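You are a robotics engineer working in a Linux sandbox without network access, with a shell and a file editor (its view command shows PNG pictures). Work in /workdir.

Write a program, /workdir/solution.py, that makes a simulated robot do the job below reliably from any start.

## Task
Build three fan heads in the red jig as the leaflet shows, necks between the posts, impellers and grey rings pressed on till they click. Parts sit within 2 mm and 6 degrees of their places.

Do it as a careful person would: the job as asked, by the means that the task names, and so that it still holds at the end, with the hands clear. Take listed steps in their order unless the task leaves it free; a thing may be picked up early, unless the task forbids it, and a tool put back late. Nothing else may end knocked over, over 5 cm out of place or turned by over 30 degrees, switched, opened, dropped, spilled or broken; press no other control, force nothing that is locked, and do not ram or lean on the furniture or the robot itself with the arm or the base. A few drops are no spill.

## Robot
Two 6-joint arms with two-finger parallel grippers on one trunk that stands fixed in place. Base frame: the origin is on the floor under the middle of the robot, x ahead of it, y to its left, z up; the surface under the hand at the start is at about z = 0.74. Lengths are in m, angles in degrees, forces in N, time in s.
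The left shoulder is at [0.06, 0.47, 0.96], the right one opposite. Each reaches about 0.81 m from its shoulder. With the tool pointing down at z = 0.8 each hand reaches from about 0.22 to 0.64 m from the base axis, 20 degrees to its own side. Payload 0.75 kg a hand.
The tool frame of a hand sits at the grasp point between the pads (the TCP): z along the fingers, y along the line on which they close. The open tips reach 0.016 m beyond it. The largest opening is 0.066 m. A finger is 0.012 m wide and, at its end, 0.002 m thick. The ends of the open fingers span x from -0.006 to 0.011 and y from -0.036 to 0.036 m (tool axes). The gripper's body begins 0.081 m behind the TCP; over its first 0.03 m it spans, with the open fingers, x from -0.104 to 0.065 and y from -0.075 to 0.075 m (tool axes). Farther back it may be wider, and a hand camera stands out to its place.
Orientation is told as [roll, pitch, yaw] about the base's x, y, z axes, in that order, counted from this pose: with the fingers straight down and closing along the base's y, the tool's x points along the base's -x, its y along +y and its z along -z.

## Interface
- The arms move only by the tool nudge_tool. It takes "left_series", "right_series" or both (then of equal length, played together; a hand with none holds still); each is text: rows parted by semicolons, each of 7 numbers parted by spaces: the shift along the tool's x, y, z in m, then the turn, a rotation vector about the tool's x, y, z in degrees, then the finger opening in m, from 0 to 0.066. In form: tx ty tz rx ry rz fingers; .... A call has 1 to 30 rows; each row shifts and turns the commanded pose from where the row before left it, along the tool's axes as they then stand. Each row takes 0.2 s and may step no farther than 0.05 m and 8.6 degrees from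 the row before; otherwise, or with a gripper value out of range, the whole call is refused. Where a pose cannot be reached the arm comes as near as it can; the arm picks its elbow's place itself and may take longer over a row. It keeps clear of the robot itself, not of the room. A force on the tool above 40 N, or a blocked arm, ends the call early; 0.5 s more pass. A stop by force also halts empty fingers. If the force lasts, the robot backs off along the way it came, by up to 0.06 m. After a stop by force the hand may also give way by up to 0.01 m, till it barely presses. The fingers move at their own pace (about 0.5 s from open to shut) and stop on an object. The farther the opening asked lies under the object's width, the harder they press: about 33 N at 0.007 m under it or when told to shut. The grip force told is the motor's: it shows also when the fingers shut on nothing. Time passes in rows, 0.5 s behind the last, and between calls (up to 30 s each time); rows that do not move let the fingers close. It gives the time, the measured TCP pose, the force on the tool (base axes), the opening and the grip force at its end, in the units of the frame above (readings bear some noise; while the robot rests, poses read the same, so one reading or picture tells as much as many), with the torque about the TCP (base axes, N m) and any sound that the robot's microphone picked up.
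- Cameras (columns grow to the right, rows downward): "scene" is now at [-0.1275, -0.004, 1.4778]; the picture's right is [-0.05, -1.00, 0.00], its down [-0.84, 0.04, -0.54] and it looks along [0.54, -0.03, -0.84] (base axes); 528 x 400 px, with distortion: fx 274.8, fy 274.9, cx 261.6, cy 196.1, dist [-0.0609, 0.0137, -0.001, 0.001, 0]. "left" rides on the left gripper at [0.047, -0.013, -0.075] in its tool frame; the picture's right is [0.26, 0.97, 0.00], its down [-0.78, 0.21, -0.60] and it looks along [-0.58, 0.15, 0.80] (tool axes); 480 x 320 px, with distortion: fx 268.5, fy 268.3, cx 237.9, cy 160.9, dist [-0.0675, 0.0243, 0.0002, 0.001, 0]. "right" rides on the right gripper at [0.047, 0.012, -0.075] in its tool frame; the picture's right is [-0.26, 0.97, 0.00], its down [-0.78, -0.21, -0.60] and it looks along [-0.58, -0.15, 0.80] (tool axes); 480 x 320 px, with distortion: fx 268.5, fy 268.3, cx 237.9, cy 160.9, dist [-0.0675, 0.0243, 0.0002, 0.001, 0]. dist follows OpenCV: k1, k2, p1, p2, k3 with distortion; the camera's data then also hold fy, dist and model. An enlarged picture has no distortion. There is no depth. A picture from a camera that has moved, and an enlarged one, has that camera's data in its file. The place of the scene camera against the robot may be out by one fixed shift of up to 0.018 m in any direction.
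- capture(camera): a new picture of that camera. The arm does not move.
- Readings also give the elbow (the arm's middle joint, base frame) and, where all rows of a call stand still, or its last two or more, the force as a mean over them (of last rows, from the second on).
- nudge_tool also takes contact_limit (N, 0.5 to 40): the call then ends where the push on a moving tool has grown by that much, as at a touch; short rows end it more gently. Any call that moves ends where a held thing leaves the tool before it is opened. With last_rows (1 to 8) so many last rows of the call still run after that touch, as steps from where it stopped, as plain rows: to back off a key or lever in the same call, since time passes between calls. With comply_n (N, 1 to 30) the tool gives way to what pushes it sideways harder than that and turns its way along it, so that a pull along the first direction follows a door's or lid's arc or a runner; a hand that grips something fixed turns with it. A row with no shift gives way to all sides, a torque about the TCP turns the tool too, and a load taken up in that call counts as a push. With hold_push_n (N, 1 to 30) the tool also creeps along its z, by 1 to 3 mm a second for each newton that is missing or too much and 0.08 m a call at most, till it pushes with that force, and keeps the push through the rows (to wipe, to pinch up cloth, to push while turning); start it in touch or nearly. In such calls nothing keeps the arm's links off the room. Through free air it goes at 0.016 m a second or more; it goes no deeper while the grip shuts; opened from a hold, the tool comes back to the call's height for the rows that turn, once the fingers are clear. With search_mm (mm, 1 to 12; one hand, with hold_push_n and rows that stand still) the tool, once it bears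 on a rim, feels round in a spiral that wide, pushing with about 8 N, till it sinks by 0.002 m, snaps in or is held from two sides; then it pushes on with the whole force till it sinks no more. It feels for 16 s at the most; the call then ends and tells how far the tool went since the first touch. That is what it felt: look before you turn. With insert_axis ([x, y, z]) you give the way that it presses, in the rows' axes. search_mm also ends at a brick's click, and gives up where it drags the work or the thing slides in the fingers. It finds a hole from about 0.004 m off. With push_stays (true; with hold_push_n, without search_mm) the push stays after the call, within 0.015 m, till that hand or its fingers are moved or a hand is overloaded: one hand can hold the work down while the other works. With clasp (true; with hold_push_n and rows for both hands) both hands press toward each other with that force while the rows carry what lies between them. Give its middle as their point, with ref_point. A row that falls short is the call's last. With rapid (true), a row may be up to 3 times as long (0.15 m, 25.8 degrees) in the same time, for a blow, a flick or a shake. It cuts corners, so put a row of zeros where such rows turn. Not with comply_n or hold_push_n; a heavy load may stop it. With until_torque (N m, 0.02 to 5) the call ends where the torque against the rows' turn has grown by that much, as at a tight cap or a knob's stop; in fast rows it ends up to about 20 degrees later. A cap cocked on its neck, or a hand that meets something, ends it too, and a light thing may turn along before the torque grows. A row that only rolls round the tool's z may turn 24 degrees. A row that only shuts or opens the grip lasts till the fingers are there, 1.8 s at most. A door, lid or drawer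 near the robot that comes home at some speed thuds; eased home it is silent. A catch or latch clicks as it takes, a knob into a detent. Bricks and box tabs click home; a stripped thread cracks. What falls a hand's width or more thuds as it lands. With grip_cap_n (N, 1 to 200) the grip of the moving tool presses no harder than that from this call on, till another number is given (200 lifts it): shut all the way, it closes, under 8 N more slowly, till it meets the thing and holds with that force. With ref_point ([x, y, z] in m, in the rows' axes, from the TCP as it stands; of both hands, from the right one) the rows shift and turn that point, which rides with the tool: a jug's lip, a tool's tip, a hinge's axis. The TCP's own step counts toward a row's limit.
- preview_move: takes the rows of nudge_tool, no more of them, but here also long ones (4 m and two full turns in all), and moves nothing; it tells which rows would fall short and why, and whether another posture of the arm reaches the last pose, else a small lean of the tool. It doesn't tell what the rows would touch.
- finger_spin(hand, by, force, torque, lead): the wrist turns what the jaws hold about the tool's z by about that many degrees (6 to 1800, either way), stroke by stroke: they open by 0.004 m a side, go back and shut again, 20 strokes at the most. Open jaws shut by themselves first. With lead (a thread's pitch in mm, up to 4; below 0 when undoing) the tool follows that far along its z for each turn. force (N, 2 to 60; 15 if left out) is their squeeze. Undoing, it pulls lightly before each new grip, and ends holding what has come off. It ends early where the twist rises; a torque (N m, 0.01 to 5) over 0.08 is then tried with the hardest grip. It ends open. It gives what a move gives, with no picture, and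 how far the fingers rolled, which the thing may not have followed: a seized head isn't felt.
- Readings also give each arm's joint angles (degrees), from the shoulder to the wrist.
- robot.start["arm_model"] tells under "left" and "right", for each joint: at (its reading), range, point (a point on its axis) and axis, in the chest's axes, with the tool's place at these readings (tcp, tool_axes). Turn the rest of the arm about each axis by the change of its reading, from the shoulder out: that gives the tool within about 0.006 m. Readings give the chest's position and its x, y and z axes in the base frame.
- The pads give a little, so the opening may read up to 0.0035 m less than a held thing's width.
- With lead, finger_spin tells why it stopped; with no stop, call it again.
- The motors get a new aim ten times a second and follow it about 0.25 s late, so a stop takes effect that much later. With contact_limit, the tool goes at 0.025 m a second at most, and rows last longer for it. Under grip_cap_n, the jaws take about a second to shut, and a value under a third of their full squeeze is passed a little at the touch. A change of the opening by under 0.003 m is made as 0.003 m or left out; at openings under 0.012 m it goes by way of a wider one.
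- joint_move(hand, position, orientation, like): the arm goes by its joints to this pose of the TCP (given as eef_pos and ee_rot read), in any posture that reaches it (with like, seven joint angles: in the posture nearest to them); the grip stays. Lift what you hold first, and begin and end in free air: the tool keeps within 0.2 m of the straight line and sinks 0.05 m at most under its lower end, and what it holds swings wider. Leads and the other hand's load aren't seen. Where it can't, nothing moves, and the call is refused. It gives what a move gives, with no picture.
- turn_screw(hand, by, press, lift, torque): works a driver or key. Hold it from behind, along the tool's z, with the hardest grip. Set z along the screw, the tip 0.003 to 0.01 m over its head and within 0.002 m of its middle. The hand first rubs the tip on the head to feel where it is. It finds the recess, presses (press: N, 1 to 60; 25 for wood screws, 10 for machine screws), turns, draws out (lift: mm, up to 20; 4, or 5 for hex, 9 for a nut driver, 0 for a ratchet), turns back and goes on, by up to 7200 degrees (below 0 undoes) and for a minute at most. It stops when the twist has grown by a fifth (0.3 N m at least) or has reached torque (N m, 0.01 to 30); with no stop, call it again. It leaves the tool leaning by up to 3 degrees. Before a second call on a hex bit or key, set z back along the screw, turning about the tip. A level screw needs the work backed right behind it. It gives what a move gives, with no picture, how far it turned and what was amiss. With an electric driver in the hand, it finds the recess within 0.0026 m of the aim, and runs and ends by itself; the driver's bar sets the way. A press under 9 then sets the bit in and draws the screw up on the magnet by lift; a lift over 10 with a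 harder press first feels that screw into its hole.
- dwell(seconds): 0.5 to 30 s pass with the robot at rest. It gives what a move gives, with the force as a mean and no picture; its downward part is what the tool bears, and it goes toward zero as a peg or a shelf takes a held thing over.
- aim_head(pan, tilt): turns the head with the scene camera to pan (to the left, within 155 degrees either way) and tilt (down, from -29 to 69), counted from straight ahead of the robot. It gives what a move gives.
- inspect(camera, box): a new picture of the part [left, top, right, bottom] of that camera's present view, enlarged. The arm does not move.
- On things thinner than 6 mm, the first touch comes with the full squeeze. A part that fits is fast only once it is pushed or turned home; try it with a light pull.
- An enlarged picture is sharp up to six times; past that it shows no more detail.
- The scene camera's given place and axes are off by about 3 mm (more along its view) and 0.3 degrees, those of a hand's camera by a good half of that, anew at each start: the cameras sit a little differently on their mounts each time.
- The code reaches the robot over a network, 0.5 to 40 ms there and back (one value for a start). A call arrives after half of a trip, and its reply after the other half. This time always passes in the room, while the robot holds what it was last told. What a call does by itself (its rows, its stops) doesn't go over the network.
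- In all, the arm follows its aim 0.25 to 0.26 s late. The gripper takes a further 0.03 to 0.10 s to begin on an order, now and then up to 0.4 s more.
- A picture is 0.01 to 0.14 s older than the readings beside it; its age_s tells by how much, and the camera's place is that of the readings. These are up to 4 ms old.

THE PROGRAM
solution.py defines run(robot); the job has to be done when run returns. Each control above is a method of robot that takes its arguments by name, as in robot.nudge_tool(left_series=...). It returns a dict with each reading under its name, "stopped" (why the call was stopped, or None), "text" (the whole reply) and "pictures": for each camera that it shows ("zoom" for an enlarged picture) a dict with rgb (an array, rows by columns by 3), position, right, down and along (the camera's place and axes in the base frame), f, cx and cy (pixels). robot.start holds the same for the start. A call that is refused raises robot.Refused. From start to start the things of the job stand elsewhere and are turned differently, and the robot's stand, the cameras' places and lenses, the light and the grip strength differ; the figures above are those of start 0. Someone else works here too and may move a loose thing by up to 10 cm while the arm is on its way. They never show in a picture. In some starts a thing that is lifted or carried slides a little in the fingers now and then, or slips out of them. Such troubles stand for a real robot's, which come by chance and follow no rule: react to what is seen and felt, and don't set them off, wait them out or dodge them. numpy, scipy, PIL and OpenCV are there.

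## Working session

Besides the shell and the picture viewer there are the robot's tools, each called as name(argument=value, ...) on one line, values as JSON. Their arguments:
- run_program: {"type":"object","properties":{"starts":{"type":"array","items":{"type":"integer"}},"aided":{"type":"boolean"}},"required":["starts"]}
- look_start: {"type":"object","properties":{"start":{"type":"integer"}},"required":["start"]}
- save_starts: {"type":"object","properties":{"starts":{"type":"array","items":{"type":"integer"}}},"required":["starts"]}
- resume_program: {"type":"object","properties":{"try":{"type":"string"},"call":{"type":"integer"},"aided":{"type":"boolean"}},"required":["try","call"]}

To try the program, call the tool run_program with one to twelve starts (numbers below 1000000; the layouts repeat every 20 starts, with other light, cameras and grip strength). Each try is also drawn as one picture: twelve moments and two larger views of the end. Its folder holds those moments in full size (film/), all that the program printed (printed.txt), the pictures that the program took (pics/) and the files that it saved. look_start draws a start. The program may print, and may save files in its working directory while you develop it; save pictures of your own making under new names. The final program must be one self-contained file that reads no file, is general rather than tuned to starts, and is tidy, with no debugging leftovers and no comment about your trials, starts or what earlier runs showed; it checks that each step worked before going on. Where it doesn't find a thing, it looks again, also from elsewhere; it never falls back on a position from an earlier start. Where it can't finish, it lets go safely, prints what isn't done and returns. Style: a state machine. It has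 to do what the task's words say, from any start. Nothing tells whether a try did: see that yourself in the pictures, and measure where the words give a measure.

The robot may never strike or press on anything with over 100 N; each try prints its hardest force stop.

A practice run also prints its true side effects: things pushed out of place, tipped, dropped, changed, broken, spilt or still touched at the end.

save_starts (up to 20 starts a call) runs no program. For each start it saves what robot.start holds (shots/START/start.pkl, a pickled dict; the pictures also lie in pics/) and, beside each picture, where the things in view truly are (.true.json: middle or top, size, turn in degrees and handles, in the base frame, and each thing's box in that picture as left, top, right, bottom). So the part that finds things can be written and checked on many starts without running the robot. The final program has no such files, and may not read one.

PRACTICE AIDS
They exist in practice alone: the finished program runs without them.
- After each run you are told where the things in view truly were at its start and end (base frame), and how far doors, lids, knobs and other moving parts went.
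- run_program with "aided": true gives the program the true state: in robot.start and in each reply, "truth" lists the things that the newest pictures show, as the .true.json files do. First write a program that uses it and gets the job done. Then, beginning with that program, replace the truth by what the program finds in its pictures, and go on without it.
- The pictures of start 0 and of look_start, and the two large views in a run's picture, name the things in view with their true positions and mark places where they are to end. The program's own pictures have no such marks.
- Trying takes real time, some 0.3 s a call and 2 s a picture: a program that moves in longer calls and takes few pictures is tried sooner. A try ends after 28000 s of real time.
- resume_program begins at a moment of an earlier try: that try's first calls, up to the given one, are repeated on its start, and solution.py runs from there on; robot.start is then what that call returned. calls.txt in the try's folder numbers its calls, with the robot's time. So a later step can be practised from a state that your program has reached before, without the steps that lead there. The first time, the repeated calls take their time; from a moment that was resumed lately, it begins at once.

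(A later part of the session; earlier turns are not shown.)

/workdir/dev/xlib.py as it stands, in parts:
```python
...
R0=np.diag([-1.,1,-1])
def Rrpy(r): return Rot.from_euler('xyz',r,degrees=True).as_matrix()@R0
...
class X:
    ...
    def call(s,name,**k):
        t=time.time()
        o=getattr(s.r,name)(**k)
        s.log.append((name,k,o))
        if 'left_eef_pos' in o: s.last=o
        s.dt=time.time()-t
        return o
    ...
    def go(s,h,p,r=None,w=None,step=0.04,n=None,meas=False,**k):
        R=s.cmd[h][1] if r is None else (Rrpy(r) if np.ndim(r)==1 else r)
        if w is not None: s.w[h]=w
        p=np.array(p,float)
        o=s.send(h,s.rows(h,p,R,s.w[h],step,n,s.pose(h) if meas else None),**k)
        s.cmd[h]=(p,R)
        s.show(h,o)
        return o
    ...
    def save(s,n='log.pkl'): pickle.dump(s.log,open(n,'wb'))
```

View /workdir/runs/003_start0/film.png

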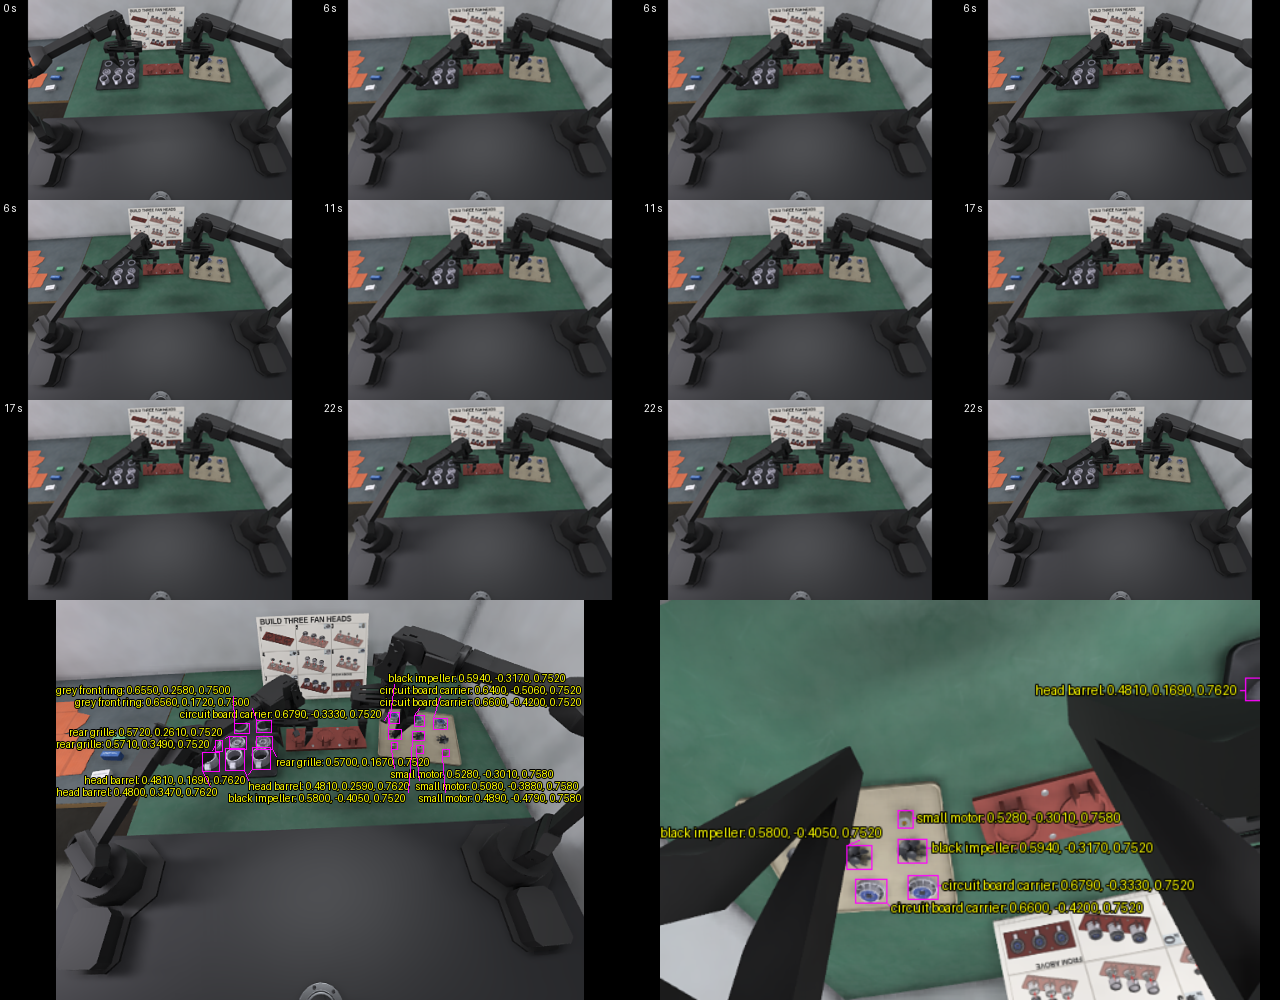

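```bash
cd /workdir; python3 - <<'EOF'
import pickle
L=pickle.load(open('runs/003_start0/log.pkl','rb'))
for i in (6,9,20): print(L[i][2]['text'][:900]); print('--')
print(L[7][2]['pictures']['left'].keys())
EOF
cat > dev/cam.py <<'EOF'
import numpy as np, cv2
def KD(p):
    return np.array([[p['f'],0,p['cx']],[0,p.get('fy',p['f']),p['cy']],[0,0,1.]]), np.array(p.get('dist',[0,0,0,0,0]),float)
def Rc(p): return np.array([p['right'],p['down'],p['along']]).T
def rays(p,uv):
    K,D=KD(p); n=cv2.undistortPoints(np.array(uv,float).reshape(-1,1,2),K,D).reshape(-1,2)
    return np.c_[n,np.ones(len(n))]@Rc(p).T
def onz(p,uv,z):
    r=rays(p,uv); o=np.array(p['position']); return o+r*((z-o[2])/r[:,2:])
def proj(p,P):
    K,D=KD(p); Q=(np.array(P,float).reshape(-1,3)-p['position'])@Rc(p)
    return cv2.projectPoints(Q,np.zeros(3),np.zeros(3),K,D)[0].reshape(-1,2)
EOF
python3 - <<'EOF'
import pickle,sys,json; sys.path.insert(0,'/workdir/dev')
from cam import *
for i in range(20):
    s=pickle.load(open(f'/workdir/shots/{i}/start.pkl','rb')); p=s['pictures']['scene']
    a=p['rgb'].astype(float); m=((a[...,0]>1.5*a[...,1])&(a[...,0]>1.3*a[...,2])&(a[...,0]>40)).astype(np.uint8)
    n,lab,st,ce=cv2.connectedComponentsWithStats(m)
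    best=None
    for k in range(1,n):
        c=onz(p,ce[k],0.75)[0]
        if abs(c[1])<0.25 and c[0]<0.8 and (best is None or st[k,4]>st[best,4]): best=k
    v,u=np.nonzero(lab==best); P=onz(p,np.c_[u,v],0.748)
    (cx,cy),(w,h),an=cv2.minAreaRect(P[:,:2].astype(np.float32))
    if w>h: w,h,an=h,w,an-90
    if an>45: an-=180
    if an<-135: an+=180
    d=np.array([-np.sin(np.radians(an)),np.cos(np.radians(an))])
    seats=[np.array([cx+0.008,cy])+d*k*0.08 for k in (1,0,-1)]
    T=json.load(open(f'/workdir/shots/{i}/pics/000_scene.true.json'))['things']
    far={}
    for t in T:
        c=np.array(t['centre'][:2]); sh=np.array([0.06,0.47*np.sign(c[1])]); far[t['name'][-5:]]=max(far.get(t['name'][-5:],0),round(float(np.linalg.norm(c-sh)),3))
    print(i,'%.3f %.3f  %.3f %.3f %.0f'%(cx,cy,w,h,an),'L',np.round([np.linalg.norm(q-[0.06,0.47]) for q in seats],3),'R',np.round([np.linalg.norm(q-[0.06,-0.47]) for q in seats],3),far)
EOF
```

```text
t: 6.1
left_eef_pos: [0.4751, 0.0465, 0.8791]
left_ee_rot: [0.0, 0.3, -0.2]
left_wrist_force: [-4.7, 4.7, 2.1]
left_torque: [-0.13, -0.02, -0.15]
left_width: 0.066
left_gripper_force: 0.0
left_joint angles: [45.5, 66.0, 0.0, 14.2, 0.3, 100.1, 45.3]
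left_elbow: [0.2689, 0.2571, 1.028]
left hand out of reach, approached as far as the arm can: row 3 (row 3: the arm is stretched; short by 0.024 m and 0.0 degrees)
right_eef_pos: [0.3128, -0.1642, 1.0395]
right_ee_rot: [-0.9, 0.8, 0.2]
right_wrist_force: [-0.1, -0.2, 0.4]
right_torque: [-0.01, 0.1, 0.02]
right_width: 0.066
right_gripper_force: 0.2
right_joint angles: [50.4, 8.1, 0.0, 83.6, 0.1, 89.5, 50.1]
right_elbow: [0.125, -0.392, 1.2491]
left joints allow a turn about the tool's z of: [220.0, -130.0]
chest position: [0.0, 0.0001, 0.96]
chest axes: [[1.0, 0.0, 0.0], [0.0, 1.0, 0.0], [0.0, 0.0, 1.0]]
head pan, tilt: [-2.9, 57.1]
--
t: 6.9
left_eef_pos: [0.4751, 0.0464, 0.8793]
left_ee_rot: [0.0, 0.3, -0.1]
left_wrist_force: [-3.1, 3.9, 1.4]
left_torque: [-0.16, -0.07, -0.15]
left_width: 0.066
left_gripper_force: 0.0
left_joint angles: [45.5, 66.2, 0.0, 13.7, 0.3, 100.3, 45.3]
left_elbow: [0.2688, 0.2572, 1.0273]
right_eef_pos: [0.3128, -0.1642, 1.0395]
right_ee_rot: [-0.9, 0.8, 0.2]
right_wrist_force: [1.4, 0.4, 0.6]
right_torque: [0.01, 0.12, 0.03]
right_width: 0.066
right_gripper_force: 0.2
right_joint angles: [50.4, 8.1, 0.0, 83.6, 0.1, 89.5, 50.1]
right_elbow: [0.125, -0.392, 1.2491]
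left joints allow a turn about the tool's z of: [220.0, -130.0]
chest position: [0.0, 0.0001, 0.96]
chest axes: [[1.0, 0.0, 0.0], [0.0, 1.0, 0.0], [0.0, 0.0, 1.0]]
head pan, tilt: [-2.9, 57.1]
--
t: 15.1
left_eef_pos: [0.4733, 0.0485, 0.8637]
left_ee_rot: [0.8, 1.1, -0.1]
left_wrist_force: [12.7, -11.4, -2.0]
left_torque: [0.02, 0.14, -0.1]
left_width: 0.066
left_gripper_force: 0.1
left_joint angles: [45.5, 64.6, 0.0, 20.0, 0.2, 96.8, 45.3]
left_elbow: [0.2681, 0.259, 1.0351]
right_eef_pos: [0.3128, -0.1641, 1.0396]
right_ee_rot: [-0.9, 0.8, 0.2]
right_wrist_force: [1.1, -0.2, 0.0]
right_torque: [-0.01, 0.07, 0.03]
right_width: 0.066
right_gripper_force: 0.1
right_joint angles: [50.4, 8.1, 0.0, 83.7, 0.0, 89.5, 50.1]
right_elbow: [0.125, -0.392, 1.2491]
left joints allow a turn about the tool's z of: [220.0, -130.0]
chest position: [0.0, 0.0001, 0.96]
chest axes: [[1.0, 0.0, 0.0], [0.0, 1.0, 0.0], [0.0, 0.0, 1.0]]
head pan, tilt: [-2.9, 57.1]
--
dict_keys(['position', 'right', 'down', 'along', 'f', 'cx', 'cy', 'fy', 'dist', 'model', 'age_s', 'rgb'])
0 0.596 -0.069  0.108 0.283 0 L [0.712 0.766 0.824] R [0.726 0.676 0.631] {'rille': 0.593, 'motor': 0.498, 'arrel': 0.518, 'rrier': 0.634, 'eller': 0.555, ' ring': 0.666}
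1 0.545 -0.066  0.105 0.284 1 L [0.67  0.728 0.789] R [0.69  0.638 0.591] {'rille': 0.569, 'motor': 0.424, 'arrel': 0.495, 'rrier': 0.571, 'eller': 0.487, ' ring': 0.641}
2 0.533 0.003  0.107 0.285 0 L [0.617 0.67  0.728] R [0.733 0.675 0.621] {'rille': 0.504, 'motor': 0.472, 'arrel': 0.415, 'rrier': 0.61, 'eller': 0.53, ' ring': 0.574}
3 0.526 -0.015  0.109 0.287 0 L [0.623 0.678 0.738] R [0.714 0.656 0.604] {'rille': 0.514, 'motor': 0.377, 'arrel': 0.441, 'rrier': 0.527, 'eller': 0.442, ' ring': 0.587}
4 0.546 -0.018  0.111 0.287 0 L [0.64  0.694 0.752] R [0.726 0.669 0.618] {'rille': 0.605, 'motor': 0.53, 'arrel': 0.526, 'rrier': 0.661, 'eller': 0.585, ' ring': 0.681}
5 0.484 0.003  0.107 0.281 0 L [0.58  0.636 0.697] R [0.701 0.64  0.584] {'rille': 0.541, 'motor': 0.464, 'arrel': 0.466, 'rrier': 0.588, 'eller': 0.514, ' ring': 0.615}
6 0.474 -0.074  0.107 0.284 0 L [0.627 0.688 0.753] R [0.636 0.579 0.528] {'rille': 0.468, 'motor': 0.424, 'arrel': 0.386, 'rrier': 0.55, 'eller': 0.44, ' ring': 0.548}
7 0.542 -0.005  0.110 0.287 -0 L [0.629 0.682 0.74 ] R [0.733 0.676 0.623] {'rille': 0.495, 'motor': 0.469, 'arrel': 0.406, 'rrier': 0.61, 'eller': 0.51, ' ring': 0.578}
8 0.572 -0.060  0.109 0.291 0 L [0.687 0.742 0.802] R [0.714 0.662 0.616] {'rille': 0.584, 'motor': 0.5, 'arrel': 0.535, 'rrier': 0.638, 'eller': 0.536, ' ring': 0.635}
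9 0.532 -0.059  0.106 0.285 -0 L [0.657 0.714 0.775] R [0.686 0.632 0.583] {'rille': 0.553, 'motor': 0.391, 'arrel': 0.474, 'rrier': 0.535, 'eller': 0.452, ' ring': 0.631}
10 0.547 -0.005  0.109 0.288 0 L [0.633 0.687 0.745] R [0.736 0.679 0.628] {'rille': 0.572, 'motor': 0.47, 'arrel': 0.492, 'rrier': 0.609, 'eller': 0.529, ' ring': 0.652}
11 0.473 -0.049  0.109 0.284 -0 L [0.608 0.668 0.731] R [0.655 0.595 0.541] {'rille': 0.525, 'motor': 0.459, 'arrel': 0.478, 'rrier': 0.591, 'eller': 0.514, ' ring': 0.576}
12 0.510 -0.013  0.108 0.286 0 L [0.61  0.666 0.726] R [0.706 0.647 0.593] {'rille': 0.551, 'motor': 0.388, 'arrel': 0.47, 'rrier': 0.535, 'eller': 0.451, ' ring': 0.628}
13 0.539 -0.015  0.107 0.284 0 L [0.633 0.687 0.746] R [0.723 0.666 0.615] {'rille': 0.559, 'motor': 0.403, 'arrel': 0.498, 'rrier': 0.54, 'eller': 0.46, ' ring': 0.622}
14 0.497 -0.068  0.107 0.285 1 L [0.638 0.698 0.762] R [0.655 0.6   0.55 ] {'rille': 0.49, 'motor': 0.418, 'arrel': 0.414, 'rrier': 0.561, 'eller': 0.463, ' ring': 0.564}
15 0.530 -0.017  0.107 0.284 -0 L [0.628 0.682 0.741] R [0.716 0.659 0.606] {'rille': 0.477, 'motor': 0.456, 'arrel': 0.398, 'rrier': 0.604, 'eller': 0.512, ' ring': 0.555}
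16 0.562 -0.058  0.108 0.283 0 L [0.679 0.735 0.794] R [0.709 0.656 0.609] {'rille': 0.59, 'motor': 0.428, 'arrel': 0.54, 'rrier': 0.577, 'eller': 0.491, ' ring': 0.643}
17 0.489 -0.046  0.106 0.281 -0 L [0.617 0.676 0.739] R [0.668 0.609 0.556] {'rille': 0.47, 'motor': 0.392, 'arrel': 0.394, 'rrier': 0.531, 'eller': 0.451, ' ring': 0.544}
18 0.538 -0.013  0.108 0.283 0 L [0.631 0.685 0.743] R [0.724 0.667 0.615] {'rille': 0.531, 'motor': 0.515, 'arrel': 0.447, 'rrier': 0.654, 'eller': 0.574, ' ring': 0.614}
19 0.574 0.004  0.111 0.293 -1 L [0.65  0.7   0.754] R [0.762 0.705 0.653] {'rille': 0.576, 'motor': 0.524, 'arrel': 0.487, 'rrier': 0.673, 'eller': 0.587, ' ring': 0.651}
```

```bash
cd /workdir; cat >> dev/xlib.py <<'EOF'
import cv2
def KD(p):
    return np.array([[p['f'],0,p['cx']],[0,p.get('fy',p['f']),p['cy']],[0,0,1.]]), np.array(p.get('dist',[0,0,0,0,0]),float)
def Rc(p): return np.array([p['right'],p['down'],p['along']]).T
def proj(p,P):
    K,D=KD(p); Q=(np.array(P,float).reshape(-1,3)-p['position'])@Rc(p)
    return cv2.projectPoints(Q,np.zeros(3),np.zeros(3),K,D)[0].reshape(-1,2)
def snap(x,cam,name):
    p=x.call('capture',camera=cam)['pictures'][cam]; Image.fromarray(p['rgb']).save(name+'.png'); return p
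def zoom(x,cam,P,k,name,p=None):
    p=p or x.call('capture',camera=cam)['pictures'][cam]
    u,v=proj(p,P)[0]; H,W=p['rgb'].shape[:2]; a,b=W/k/2,H/k/2
    u=np.clip(u,a,W-a); v=np.clip(v,b,H-b)
    z=x.call('inspect',camera=cam,box=[int(round(t)) for t in (u-a,v-b,u+a,v+b)])['pictures']['zoom']
    Image.fromarray(z['rgb']).save(name+'.png'); return z
def lean(head,tilt,spin=0):
    return (Rot.from_euler('z',head,degrees=True)*Rot.from_euler('y',-tilt,degrees=True)).as_matrix()@R0@Rot.from_euler('z',spin,degrees=True).as_matrix()
EOF
cat > dev/e2.py <<'EOF'
def run(robot):
    x=X(robot)
    x.call('aim_head',pan=0,tilt=50)
    x.go('right',[0.35,-0.40,1.0],[0,0,0])
    # tool seen from several sides
    P=np.array([0.36,0.10,0.95])
    for i,(r,w) in enumerate([([0,0,0],0.066),([0,0,-90],0.066),([0,0,-180],0.066),([0,0,-180],0.0),([0,0,-90],0.0),([0,0,0],0.0)]):
        x.go('left',P,r,w=w); x.go('left',P,n=3)
        zoom(x,'scene',P+[0,0,0.08],3,f'g{i}')
        snap(x,'left',f'h{i}')
    # tool seen along its axes
    for i,(r,w) in enumerate([(lean(0,-48,0),0.066),(lean(0,-48,90),0.066),(lean(0,-48,90),0.02)]):
        x.go('left',P,r,w=w); x.go('left',P,n=3)
        zoom(x,'scene',P+[0.05,0,0.06],3,f'g{i+6}')
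    x.save()
EOF
cat dev/xlib.py dev/e2.py > solution.py
cat > dev/mont.py <<'EOF'
import sys
from PIL import Image, ImageDraw
def mont(files,cols,out='/tmp/a.png',scale=1.0):
    ims=[Image.open(f).convert('RGB') for f in files]
    w=int(max(m.width for m in ims)*scale);h=int(max(m.height for m in ims)*scale)
    W=Image.new('RGB',(w*cols,h*((len(ims)+cols-1)//cols)))
    for i,m in enumerate(ims):
        m=m.resize((int(m.width*scale),int(m.height*scale)),Image.LANCZOS); ImageDraw.Draw(m).text((3,3),files[i].split('/')[-1],fill=(255,255,0))
        W.paste(m,((i%cols)*w,(i//cols)*h))
    W.save(out)
if __name__=='__main__':
    mont(sys.argv[4:],int(sys.argv[2]),sys.argv[1],float(sys.argv[3]))
EOF
```

```text
(no output)
```

run_program(starts=[0])

```text
start 0: the program ran to its end; ended at 36 s after 44 calls; force stops 0; side effects: none; picture: runs/004_start0/film.png
truly, at the start (base frame, m): rear grille middle [0.57, 0.167, 0.752], turned -80.0 degrees; small motor middle [0.528, -0.301, 0.758], turned 22.0 degrees; head barrel middle [0.481, 0.169, 0.762], turned -97.0 degrees; circuit board carrier middle [0.679, -0.333, 0.752], turned 156.0 degrees; rear grille middle [0.572, 0.261, 0.752], turned -57.0 degrees; small motor middle [0.508, -0.388, 0.758], turned 31.0 degrees; head barrel middle [0.481, 0.259, 0.762], turned -91.0 degrees; circuit board carrier middle [0.66, -0.42, 0.752], turned -26.0 degrees; rear grille middle [0.571, 0.349, 0.752], turned 111.0 degrees; small motor middle [0.489, -0.479, 0.758], turned -77.0 degrees; head barrel middle [0.48, 0.347, 0.762], turned -85.0 degrees; circuit board carrier middle [0.64, -0.506, 0.752], turned -79.0 degrees; black impeller middle [0.594, -0.317, 0.752], turned 83.0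 degrees; grey front ring middle [0.656, 0.172, 0.75], turned -120.0 degrees; black impeller middle [0.58, -0.405, 0.752], turned 151.0 degrees; grey front ring middle [0.655, 0.258, 0.75], turned -95.0 degrees
truly, at the end (base frame, m): rear grille middle [0.57, 0.167, 0.752], turned -80.0 degrees; small motor middle [0.528, -0.301, 0.758], turned 22.0 degrees; head barrel middle [0.481, 0.169, 0.762], turned -97.0 degrees; circuit board carrier middle [0.679, -0.333, 0.752], turned 156.0 degrees; rear grille middle [0.572, 0.261, 0.752], turned -57.0 degrees; small motor middle [0.508, -0.388, 0.758], turned 31.0 degrees; head barrel middle [0.481, 0.259, 0.762], turned -91.0 degrees; circuit board carrier middle [0.66, -0.42, 0.752], turned -26.0 degrees; rear grille middle [0.571, 0.349, 0.752], turned 111.0 degrees; small motor middle [0.489, -0.479, 0.758], turned -77.0 degrees; head barrel middle [0.48, 0.347, 0.762], turned -85.0 degrees; circuit board carrier middle [0.64, -0.506, 0.752], turned -79.0 degrees; black impeller middle [0.594, -0.317, 0.752], turned 83.0 degrees; grey front ring middle [0.656, 0.172, 0.75], turned -120.0 degrees; black impeller middle [0.58, -0.405, 0.752], turned 151.0 degrees; grey front ring middle [0.655, 0.258, 0.75], turned -95.0 degrees
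.0
 t 4.2 cmd [0.36 0.1  0.95] [0. 0. 0.] got [0.3585, 0.0963, 0.9566] [-0.4, -0.3, 0.0] F [0.6, -1.9, 3.9] w 0.066 0.0 None [] dt 0.6
 t 5.3 cmd [0.36 0.1  0.95] [0. 0. 0.] got [0.359, 0.0968, 0.9553] [-0.3, -0.3, 0.0] F [-2.2, 1.9, 1.7] w 0.066 0.1 None [] dt 1.0
 t 8.6 cmd [0.36 0.1  0.95] [  0.   0. -90.] got [0.3601, 0.0982, 0.9515] [0.2, -0.3, -89.7] F [3.4, -5.0, 2.2] w 0.066 0.2 None [] dt 1.6
 t 9.7 cmd [0.36 0.1  0.95] [  0.   0. -90.] got [0.36, 0.0983, 0.9513] [0.2, -0.3, -89.7] F [3.2, -4.4, 2.6] w 0.066 0.1 None [] dt 0.6
 t 13.0 cmd [0.36 0.1  0.95] [   0.    0. -180.] got [0.3602, 0.0981, 0.9501] [0.3, 0.2, -179.4] F [4.2, -6.0, 2.2] w 0.066 0.0 None [] dt 1.6
 t 14.1 cmd [0.36 0.1  0.95] [   0.    0. -180.] got [0.3601, 0.0982, 0.9499] [0.3, 0.2, -179.5] F [3.7, -5.1, 1.5] w 0.066 0.1 None [] dt 0.5
 t 15.6 cmd [0.36 0.1  0.95] [   0.    0. -180.] got [0.3595, 0.0991, 0.9499] [0.1, 0.0, -179.9] F [1.2, -2.8, 0.5] w 0.0 22.9 None [] dt 0.6
 t 16.7 cmd [0.36 0.1  0.95] [   0.    0. -180.] got [0.3596, 0.0992, 0.9499] [0.1, 0.0, -179.9] F [2.0, -2.8, 0.7] w 0.0 24.1 None [] dt 0.6
 t 19.9 cmd [0.36 0.1  0.95] [  0.   0. -90.] got [0.3598, 0.0996, 0.9499] [0.1, 0.0, -90.7] F [0.0, 0.1, -0.3] w 0.0 23.7 None [] dt 1.7
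 t 21.1 cmd [0.36 0.1  0.95] [  0.   0. -90.] got [0.3598, 0.0996, 0.9499] [0.1, 0.0, -90.6] F [-0.6, -0.2, 0.4] w 0.0 23.5 None [] dt 0.6
 t 24.3 cmd [0.36 0.1  0.95] [0. 0. 0.] got [0.359, 0.0999, 0.9498] [0.1, 0.1, -0.5] F [-0.3, 2.0, -1.3] w 0.0 23.3 None [] dt 1.6
 t 25.4 cmd [0.36 0.1  0.95] [0. 0. 0.] got [0.3591, 0.0998, 0.9499] [0.1, 0.1, -0.4] F [-0.8, 1.2, -1.1] w 0.0 24.0 None [] dt 0.5
 t 27.6 cmd [0.36 0.1  0.95] [ 0. 48.  0.] got [0.36, 0.099, 0.9501] [-0.5, 47.5, -0.4] F [-15.6, 12.5, -1.6] w 0.0658 0.0 None [] dt 1.0
 t 28.8 cmd [0.36 0.1  0.95] [ 0. 48.  0.] got [0.3599, 0.0991, 0.9511] [-0.4, 47.8, -0.5] F [-16.4, 12.8, -2.6] w 0.0658 0.0 None [] dt 0.6
 t 31.9 cmd [0.36 0.1  0.95] [-48.   0. -90.] got [0.3595, 0.0985, 0.9484] [-48.0, 0.3, -89.6] F [1.9, -2.0, 0.1] w 0.0658 0.1 None [] dt 1.6
 t 33.0 cmd [0.36 0.1  0.95] [-48.   0. -90.] got [0.3595, 0.0985, 0.9484] [-48.0, 0.2, -89.6] F [0.8, -1.9, 0.5] w 0.0658 0.1 None [] dt 0.5
 t 34.4 cmd [0.36 0.1  0.95] [-48.   0. -90.] got [0.3595, 0.0986, 0.9483] [-48.0, 0.0, -89.9] F [3.7, -3.6, 1.4] w 0.0199 0.1 None [] dt 0.6
 t 35.5 cmd [0.36 0.1  0.95] [-48.   0. -90.] got [0.3596, 0.0987, 0.9483] [-48.0, 0.0, -89.9] F [4.3, -3.4, -0.2] w 0.0199 0.1 None [] dt 0.6
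```

```bash
cd /workdir/runs/004_start0; python3 ../../dev/mont.py /tmp/a.png 3 1.0 g?.png; python3 ../../dev/mont.py /tmp/b.png 3 1.0 h?.png
```

```text
(no output)
```

View /tmp/a.png

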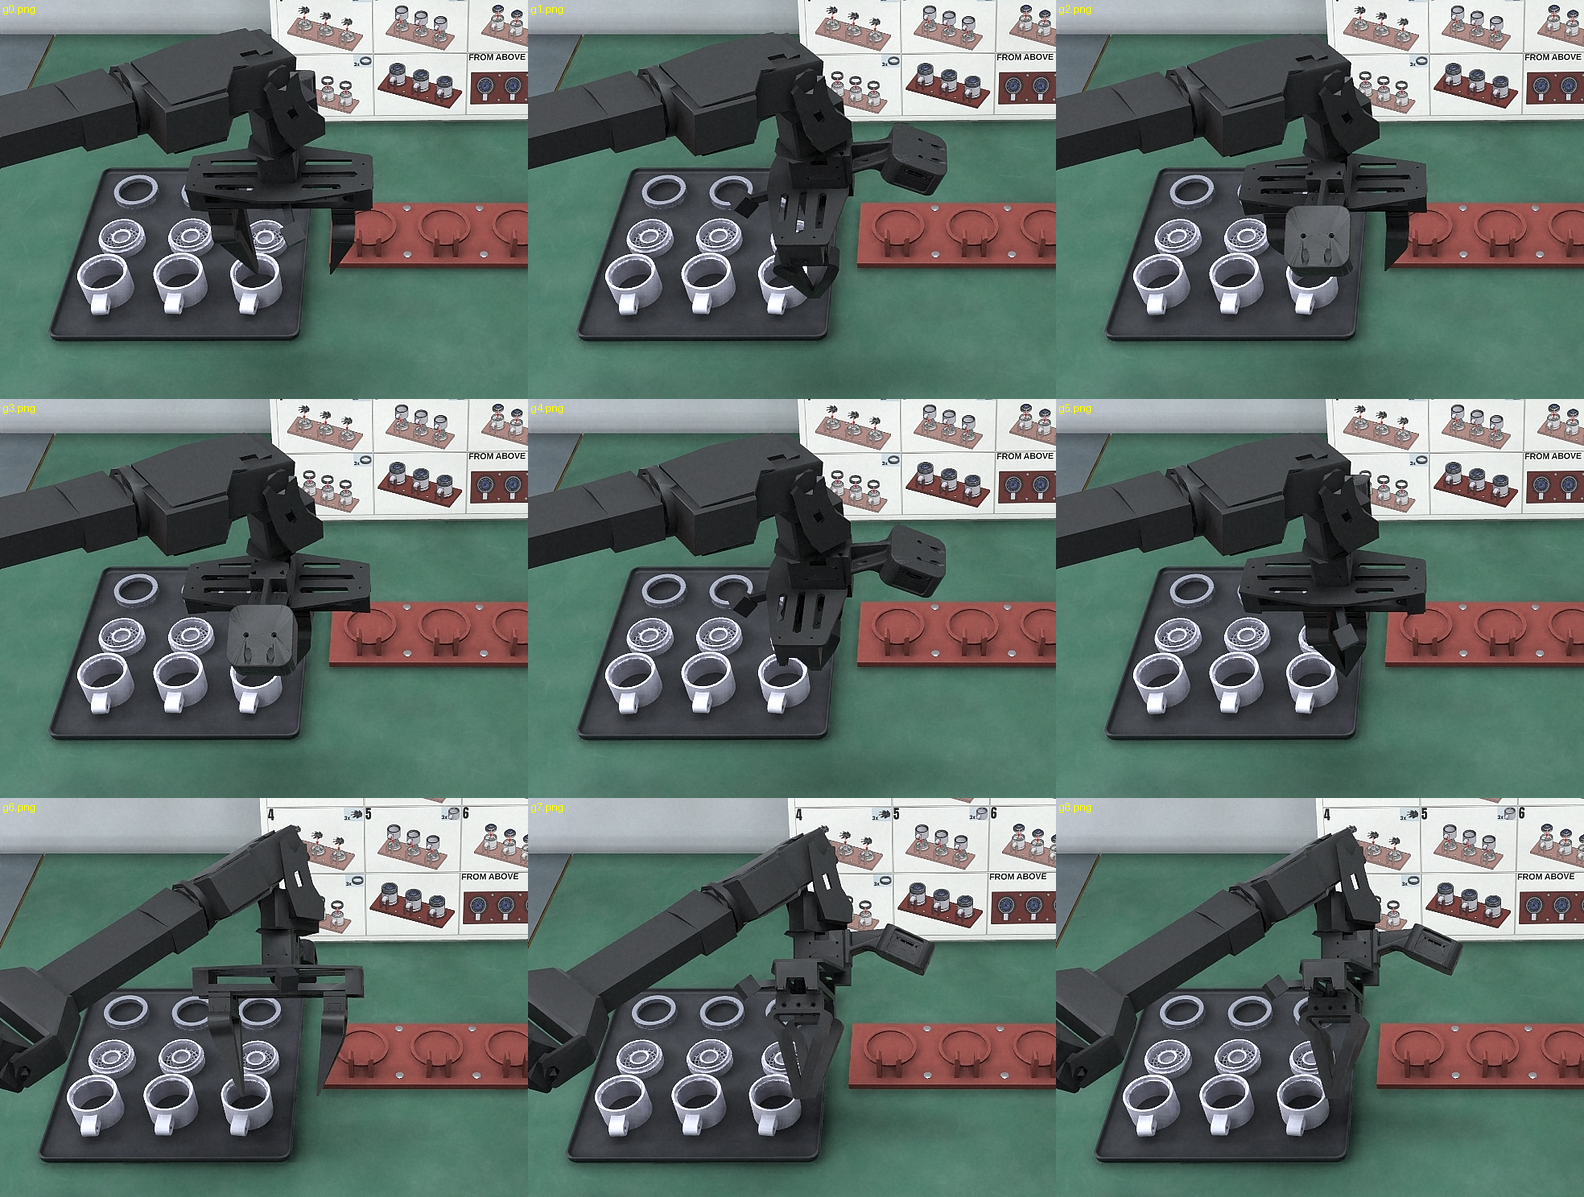

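View /tmp/b.png

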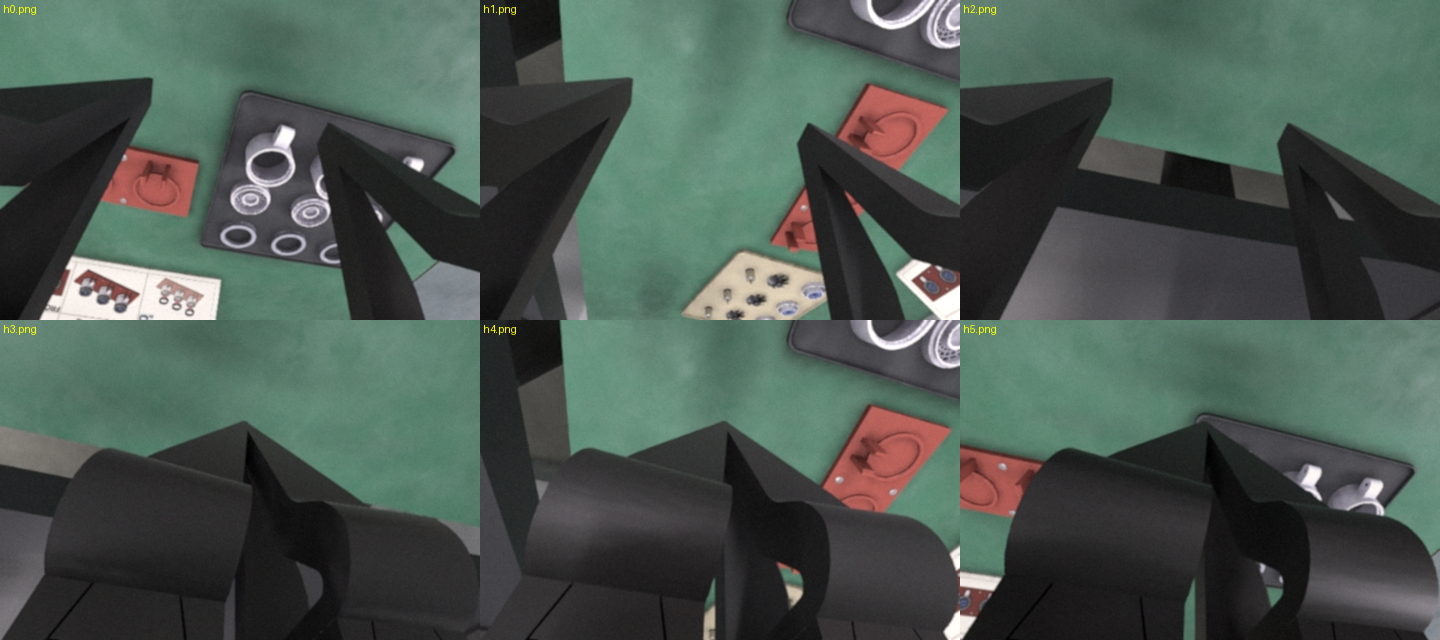

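```bash
cd /workdir; cat >> dev/xlib.py <<'EOF'
def Rz(a): c,s=np.cos(a),np.sin(a); return np.array([[c,-s,0],[s,c,0],[0,0,1.]])
def Ry(a): c,s=np.cos(a),np.sin(a); return np.array([[c,0,s],[0,1.,0],[-s,0,c]])
SH={'left':np.array([0.06,0.47,0.96]),'right':np.array([0.06,-0.47,0.96])}
TL=np.array([0,0,0.1998])
def qread(o,h):
    j=np.radians(o[h+'_joint angles']); s=-1 if h=='left' else 1
    return np.array([s*j[0],j[1],j[3],s*j[4],j[5],s*j[6]])
def fk(h,q):
    A=Rz(q[0])@Ry(q[1]); B=A@Ry(q[2]); R=B@Rz(q[3])@Ry(q[4])@Rz(q[5])
    return SH[h]+A@[0.06,0,0.3]+B@[0,0,0.3]+R@TL,R
def ik(h,p,R):
    w=p-R@TL-SH[h]; q1=np.arctan2(w[1],w[0]); r=np.hypot(w[0],w[1]); d=np.linalg.norm(w); L=np.hypot(0.06,0.3); o=np.arctan2(0.06,0.3)
    e=np.arccos(np.clip((d*d-L*L-0.09)/(2*L*0.3),-1,1))
    q2=np.arctan2(r,w[2])-np.arctan2(0.3*np.sin(e),L+0.3*np.cos(e))-o; q3=e+o
    M=(Rz(q1)@Ry(q2+q3)).T@R
    return np.array([q1,q2,q3,np.arctan2(M[1,2],M[0,2]),np.arccos(np.clip(M[2,2],-1,1)),np.arctan2(M[2,1],-M[2,0])])
def heading(h,p): return np.degrees(np.arctan2(p[1]-SH[h][1],p[0]-SH[h][0]))
EOF
python3 - <<'EOF'
import sys,pickle; sys.path.insert(0,'/workdir/dev')
from xlib import *
D=[]
for r in ('003_start0','004_start0'):
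    for n,k,o in pickle.load(open(f'/workdir/runs/{r}/log.pkl','rb')):
        if 'left_eef_pos' in o:
            for h in ('left',):
                p,R=fk(h,qread(o,h)); Rm=Rrpy(o[h+'_ee_rot'])
                D.append(np.r_[1000*(o[h+'_eef_pos']-p),1000*R.T@(o[h+'_eef_pos']-p),np.degrees(Rot.from_matrix(R.T@Rm).as_rotvec())])
D=np.array(D); print(D.mean(0).round(2),D.std(0).round(2))
D=[]
for i in range(20):
    s=pickle.load(open(f'/workdir/shots/{i}/start.pkl','rb'))
    for h in ('left','right'):
        m=s['arm_model'][h]; A=np.array(m['tool_axes']).T
        j=np.radians(m['at']); sg=-1 if h=='left' else 1
        q=np.array([sg*j[0],j[1],j[3],sg*j[4],j[5],sg*j[6]]); p,R=fk(h,q)
        D.append(np.r_[1000*R.T@(np.array(m['tcp'])+[0,0,.96]-p),np.degrees(Rot.from_matrix(R.T@A).as_rotvec())])
        c=s['pictures'][h]; Rm=Rrpy(s[h+'_ee_rot'])
        if i<4: print(h,(Rm.T@(c['position']-np.array(s[h+'_eef_pos']))*1000).round(1),(Rm.T@Rc(c)).T.round(3).ravel(),c['f'],c['cx'],c['cy'],c['dist'])
D=np.array(D); print(D.mean(0).round(2),D.std(0).round(2))
EOF
cat > dev/e3.py <<'EOF'
def run(robot):
    x=X(robot)
    x.call('aim_head',pan=0,tilt=45)
    T=[t for t in robot.start['truth']]
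    def look(h,name,P,k,tilt=0,dz=0.06):
        P=np.array(P)
        R=lean(heading(h,P),tilt,0)
        x.go(h,P+[0,0,0.12]-0.02*R[:,2],R)
        x.go(h,P+[0,0,dz]+0.03*R[:,0],R); x.go(h,x.cmd[h][0],n=2)
        p=snap(x,h,name+'_a'); zoom(x,h,P,k,name+'_b',p)
        x.go(h,P+[0,0,0.12]-0.02*R[:,2],R)
    look('left','barrel',[0.481,0.259,0.762],2,dz=0.07)
    look('left','grille',[0.572,0.261,0.752],2.5)
    look('left','ring',[0.655,0.258,0.75],2.5,tilt=15)
    x.go('left',[0.35,0.40,1.0],[0,0,0])
    look('right','motor',[0.508,-0.388,0.758],4,dz=0.05)
    look('right','imp',[0.58,-0.405,0.752],3)
    look('right','carr',[0.66,-0.42,0.752],2.5,tilt=10)
    look('right','jig',[0.59,-0.15,0.76],2,tilt=15,dz=0.08)
    x.go('right',[0.35,-0.40,1.0],[0,0,0])
    p=snap(x,'scene','scene')
    for i,y in enumerate((0.0,-0.07,-0.14)): zoom(x,'scene',[0.6,y,0.75],7,f'sj{i}',p)
    zoom(x,'scene',[0.6,-0.07,0.75],5,f'sj',p)
    zoom(x,'scene',[0.57,0.26,0.75],5,f'sl',p)
    zoom(x,'scene',[0.57,-0.4,0.75],5,f'sr',p)
    x.save()
EOF
cat dev/xlib.py dev/e3.py > solution.py
```

```text
[-0.17  0.2   0.39  0.09  0.02 -0.33  0.01 -0.04 -0.04] [0.2  0.23 0.36 0.22 0.4  0.35 0.05 0.06 0.06]
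left [ 45.7 -12.6 -75.7] [ 0.258  0.966  0.    -0.776  0.207 -0.596 -0.576  0.153  0.803] 268.5 237.9 160.9 [-0.0675  0.0243  0.0002  0.001   0.    ]
right [ 47.5  12.2 -74.6] [-0.255  0.967 -0.    -0.776 -0.204 -0.597 -0.577 -0.152  0.802] 268.5 237.9 160.9 [-0.0675  0.0243  0.0002  0.001   0.    ]
left [ 45.8 -12.  -75.7] [ 0.257  0.966 -0.    -0.776  0.206 -0.596 -0.576  0.153  0.803] 268.5 237.9 160.9 [-0.0675  0.0243  0.0002  0.001   0.    ]
right [ 47.5  12.1 -74.6] [-0.255  0.967  0.001 -0.776 -0.204 -0.596 -0.576 -0.153  0.803] 268.5 237.9 160.9 [-0.0675  0.0243  0.0002  0.001   0.    ]
left [ 47.6 -12.3 -75.6] [ 0.258  0.966 -0.    -0.776  0.207 -0.596 -0.576  0.154  0.803] 268.5 237.9 160.9 [-0.0675  0.0243  0.0002  0.001   0.    ]
right [ 47.3  12.4 -74.6] [-0.255  0.967  0.001 -0.776 -0.204 -0.597 -0.577 -0.153  0.802] 268.5 237.9 160.9 [-0.0675  0.0243  0.0002  0.001   0.    ]
left [ 47.8 -13.6 -75.7] [ 0.255  0.967  0.002 -0.775  0.206 -0.597 -0.578  0.151  0.802] 268.5 237.9 160.9 [-0.0675  0.0243  0.0002  0.001   0.    ]
right [ 47.2  12.6 -74.6] [-0.257  0.966  0.001 -0.776 -0.206 -0.596 -0.576 -0.154  0.803] 268.5 237.9 160.9 [-0.0675  0.0243  0.0002  0.001   0.    ]
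[ 0.2   0.   -0.15 -0.   -0.05  0.  ] [0.05 0.34 0.06 0.   0.   0.05]
```

run_program(starts=[0], aided=true)

```text
start 0: the program ran to its end; ended at 41 s after 52 calls; force stops 0; side effects: none; picture: runs/005_start0/film.png
truly, at the start (base frame, m): rear grille middle [0.57, 0.167, 0.752], turned -80.0 degrees; small motor middle [0.528, -0.301, 0.758], turned 22.0 degrees; head barrel middle [0.481, 0.169, 0.762], turned -97.0 degrees; circuit board carrier middle [0.679, -0.333, 0.752], turned 156.0 degrees; rear grille middle [0.572, 0.261, 0.752], turned -57.0 degrees; small motor middle [0.508, -0.388, 0.758], turned 31.0 degrees; head barrel middle [0.481, 0.259, 0.762], turned -91.0 degrees; circuit board carrier middle [0.66, -0.42, 0.752], turned -26.0 degrees; rear grille middle [0.571, 0.349, 0.752], turned 111.0 degrees; small motor middle [0.489, -0.479, 0.758], turned -77.0 degrees; head barrel middle [0.48, 0.347, 0.762], turned -85.0 degrees; circuit board carrier middle [0.64, -0.506, 0.752], turned -79.0 degrees; black impeller middle [0.594, -0.317, 0.752], turned 83.0 degrees; grey front ring middle [0.656, 0.172, 0.75], turned -120.0 degrees; black impeller middle [0.58, -0.405, 0.752], turned 151.0 degrees; grey front ring middle [0.655, 0.258, 0.75], turned -95.0 degrees
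truly, at the end (base frame, m): rear grille middle [0.57, 0.167, 0.752], turned -80.0 degrees; small motor middle [0.528, -0.301, 0.758], turned 22.0 degrees; head barrel middle [0.481, 0.169, 0.762], turned -97.0 degrees; circuit board carrier middle [0.679, -0.333, 0.752], turned 156.0 degrees; rear grille middle [0.572, 0.261, 0.752], turned -57.0 degrees; small motor middle [0.508, -0.388, 0.758], turned 31.0 degrees; head barrel middle [0.481, 0.259, 0.762], turned -91.0 degrees; circuit board carrier middle [0.66, -0.42, 0.752], turned -26.0 degrees; rear grille middle [0.571, 0.349, 0.752], turned 111.0 degrees; small motor middle [0.489, -0.479, 0.758], turned -77.0 degrees; head barrel middle [0.48, 0.347, 0.762], turned -85.0 degrees; circuit board carrier middle [0.64, -0.506, 0.752], turned -79.0 degrees; black impeller middle [0.594, -0.317, 0.752], turned 83.0 degrees; grey front ring middle [0.656, 0.172, 0.75], turned -120.0 degrees; black impeller middle [0.58, -0.405, 0.752], turned 151.0 degrees; grey front ring middle [0.655, 0.258, 0.75], turned -95.0 degrees
8  0.898] [ 0.   0.  10.4] got [0.5042, -0.3836, 0.8965] [0.7, 0.6, 10.2] F [-10.4, -2.2, 0.1] w 0.066 0.1 None [] dt 1.3
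 t 21.3 cmd [ 0.4785 -0.3934  0.808 ] [ 0.   0.  10.4] got [0.4824, -0.3876, 0.813] [0.8, -0.4, 10.5] F [1.9, 1.5, 2.4] w 0.066 0.0 None [] dt 0.6
 t 22.2 cmd [ 0.4785 -0.3934  0.808 ] [ 0.   0.  10.4] got [0.482, -0.3879, 0.812] [0.8, -0.5, 10.5] F [1.4, -0.1, 3.4] w 0.066 0.0 None [] dt 0.5
 t 23.6 cmd [ 0.508 -0.388  0.898] [ 0.   0.  10.4] got [0.5046, -0.3853, 0.8852] [1.0, 1.6, 10.5] F [-0.5, 0.5, -4.7] w 0.066 0.1 None [] dt 0.7
 t 24.6 cmd [ 0.58  -0.405  0.892] [0.  0.  7.1] got [0.5775, -0.4034, 0.8903] [0.9, 0.4, 7.5] F [-13.4, -1.8, -1.3] w 0.066 0.0 None [] dt 0.8
 t 25.7 cmd [ 0.5502 -0.4087  0.812 ] [0.  0.  7.1] got [0.5534, -0.4071, 0.8163] [0.7, -0.4, 7.3] F [1.9, -0.9, 2.7] w 0.066 0.1 None [] dt 0.6
 t 26.7 cmd [ 0.5502 -0.4087  0.812 ] [0.  0.  7.1] got [0.5532, -0.4069, 0.8154] [0.7, -0.4, 7.3] F [1.6, -1.0, 2.5] w 0.066 0.0 None [] dt 0.4
 t 28.0 cmd [ 0.58  -0.405  0.892] [0.  0.  7.1] got [0.5796, -0.403, 0.889] [0.9, 0.4, 7.5] F [-14.2, -2.3, 0.2] w 0.066 0.0 None [] dt 0.6
 t 29.0 cmd [ 0.6565 -0.4203  0.8917] [ -0.  -10.    4.8] got [0.6534, -0.4175, 0.8882] [0.9, -9.0, 4.9] F [-17.8, -1.3, -1.1] w 0.066 0.1 None [] dt 0.5
 t 30.1 cmd [ 0.6306 -0.4225  0.8068] [ -0.  -10.    4.8] got [0.6304, -0.4195, 0.8] [1.0, -9.0, 4.5] F [10.9, 1.2, -1.1] w 0.066 0.2 None [] dt 0.9
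 t 31.1 cmd [ 0.6306 -0.4225  0.8068] [ -0.  -10.    4.8] got [0.6303, -0.4195, 0.7993] [1.0, -9.1, 4.5] F [10.7, 1.1, -1.4] w 0.066 0.0 None [] dt 0.5
 t 32.5 cmd [ 0.6565 -0.4203  0.8917] [ -0.  -10.    4.8] got [0.6544, -0.4168, 0.8864] [1.1, -9.2, 4.9] F [-15.5, -1.3, -1.4] w 0.066 0.0 None [] dt 0.6
 t 34.4 cmd [ 0.5856 -0.1527  0.8993] [  0.  -15.   31.1] got [0.5824, -0.1487, 0.9002] [0.5, -14.5, 31.2] F [-17.3, -9.9, -2.4] w 0.066 0.1 None [] dt 1.0
 t 35.4 cmd [ 0.5652 -0.165   0.8322] [  0.  -15.   31.1] got [0.5638, -0.1613, 0.8223] [0.5, -13.6, 31.1] F [14.9, 9.4, -3.7] w 0.066 0.1 None [] dt 0.9
 t 36.4 cmd [ 0.5652 -0.165   0.8322] [  0.  -15.   31.1] got [0.5633, -0.1616, 0.8222] [0.5, -13.6, 31.1] F [13.7, 9.9, -3.4] w 0.066 0.0 None [] dt 0.5
 t 37.6 cmd [ 0.5856 -0.1527  0.8993] [  0.  -15.   31.1] got [0.5841, -0.1484, 0.9007] [0.5, -14.6, 31.2] F [-15.5, -9.9, -1.5] w 0.066 0.0 None [] dt 0.5
 t 39.9 cmd [ 0.35 -0.4   1.  ] [0. 0. 0.] got [0.3539, -0.3998, 0.9971] [0.9, 0.0, 0.0] F [7.3, 1.6, 1.7] w 0.066 0.0 None [] dt 1.2
```

```bash
cd /workdir/runs/005_start0; python3 ../../dev/mont.py /tmp/a.png 2 1.7 {barrel,grille,ring}_?.png;  python3 ../../dev/mont.py /tmp/b.png 2 1.5 {motor,imp,carr,jig}_?.png; python3 ../../dev/mont.py /tmp/c.png 3 1.1 s[jlr]*.png
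```

```text
(no output)
```

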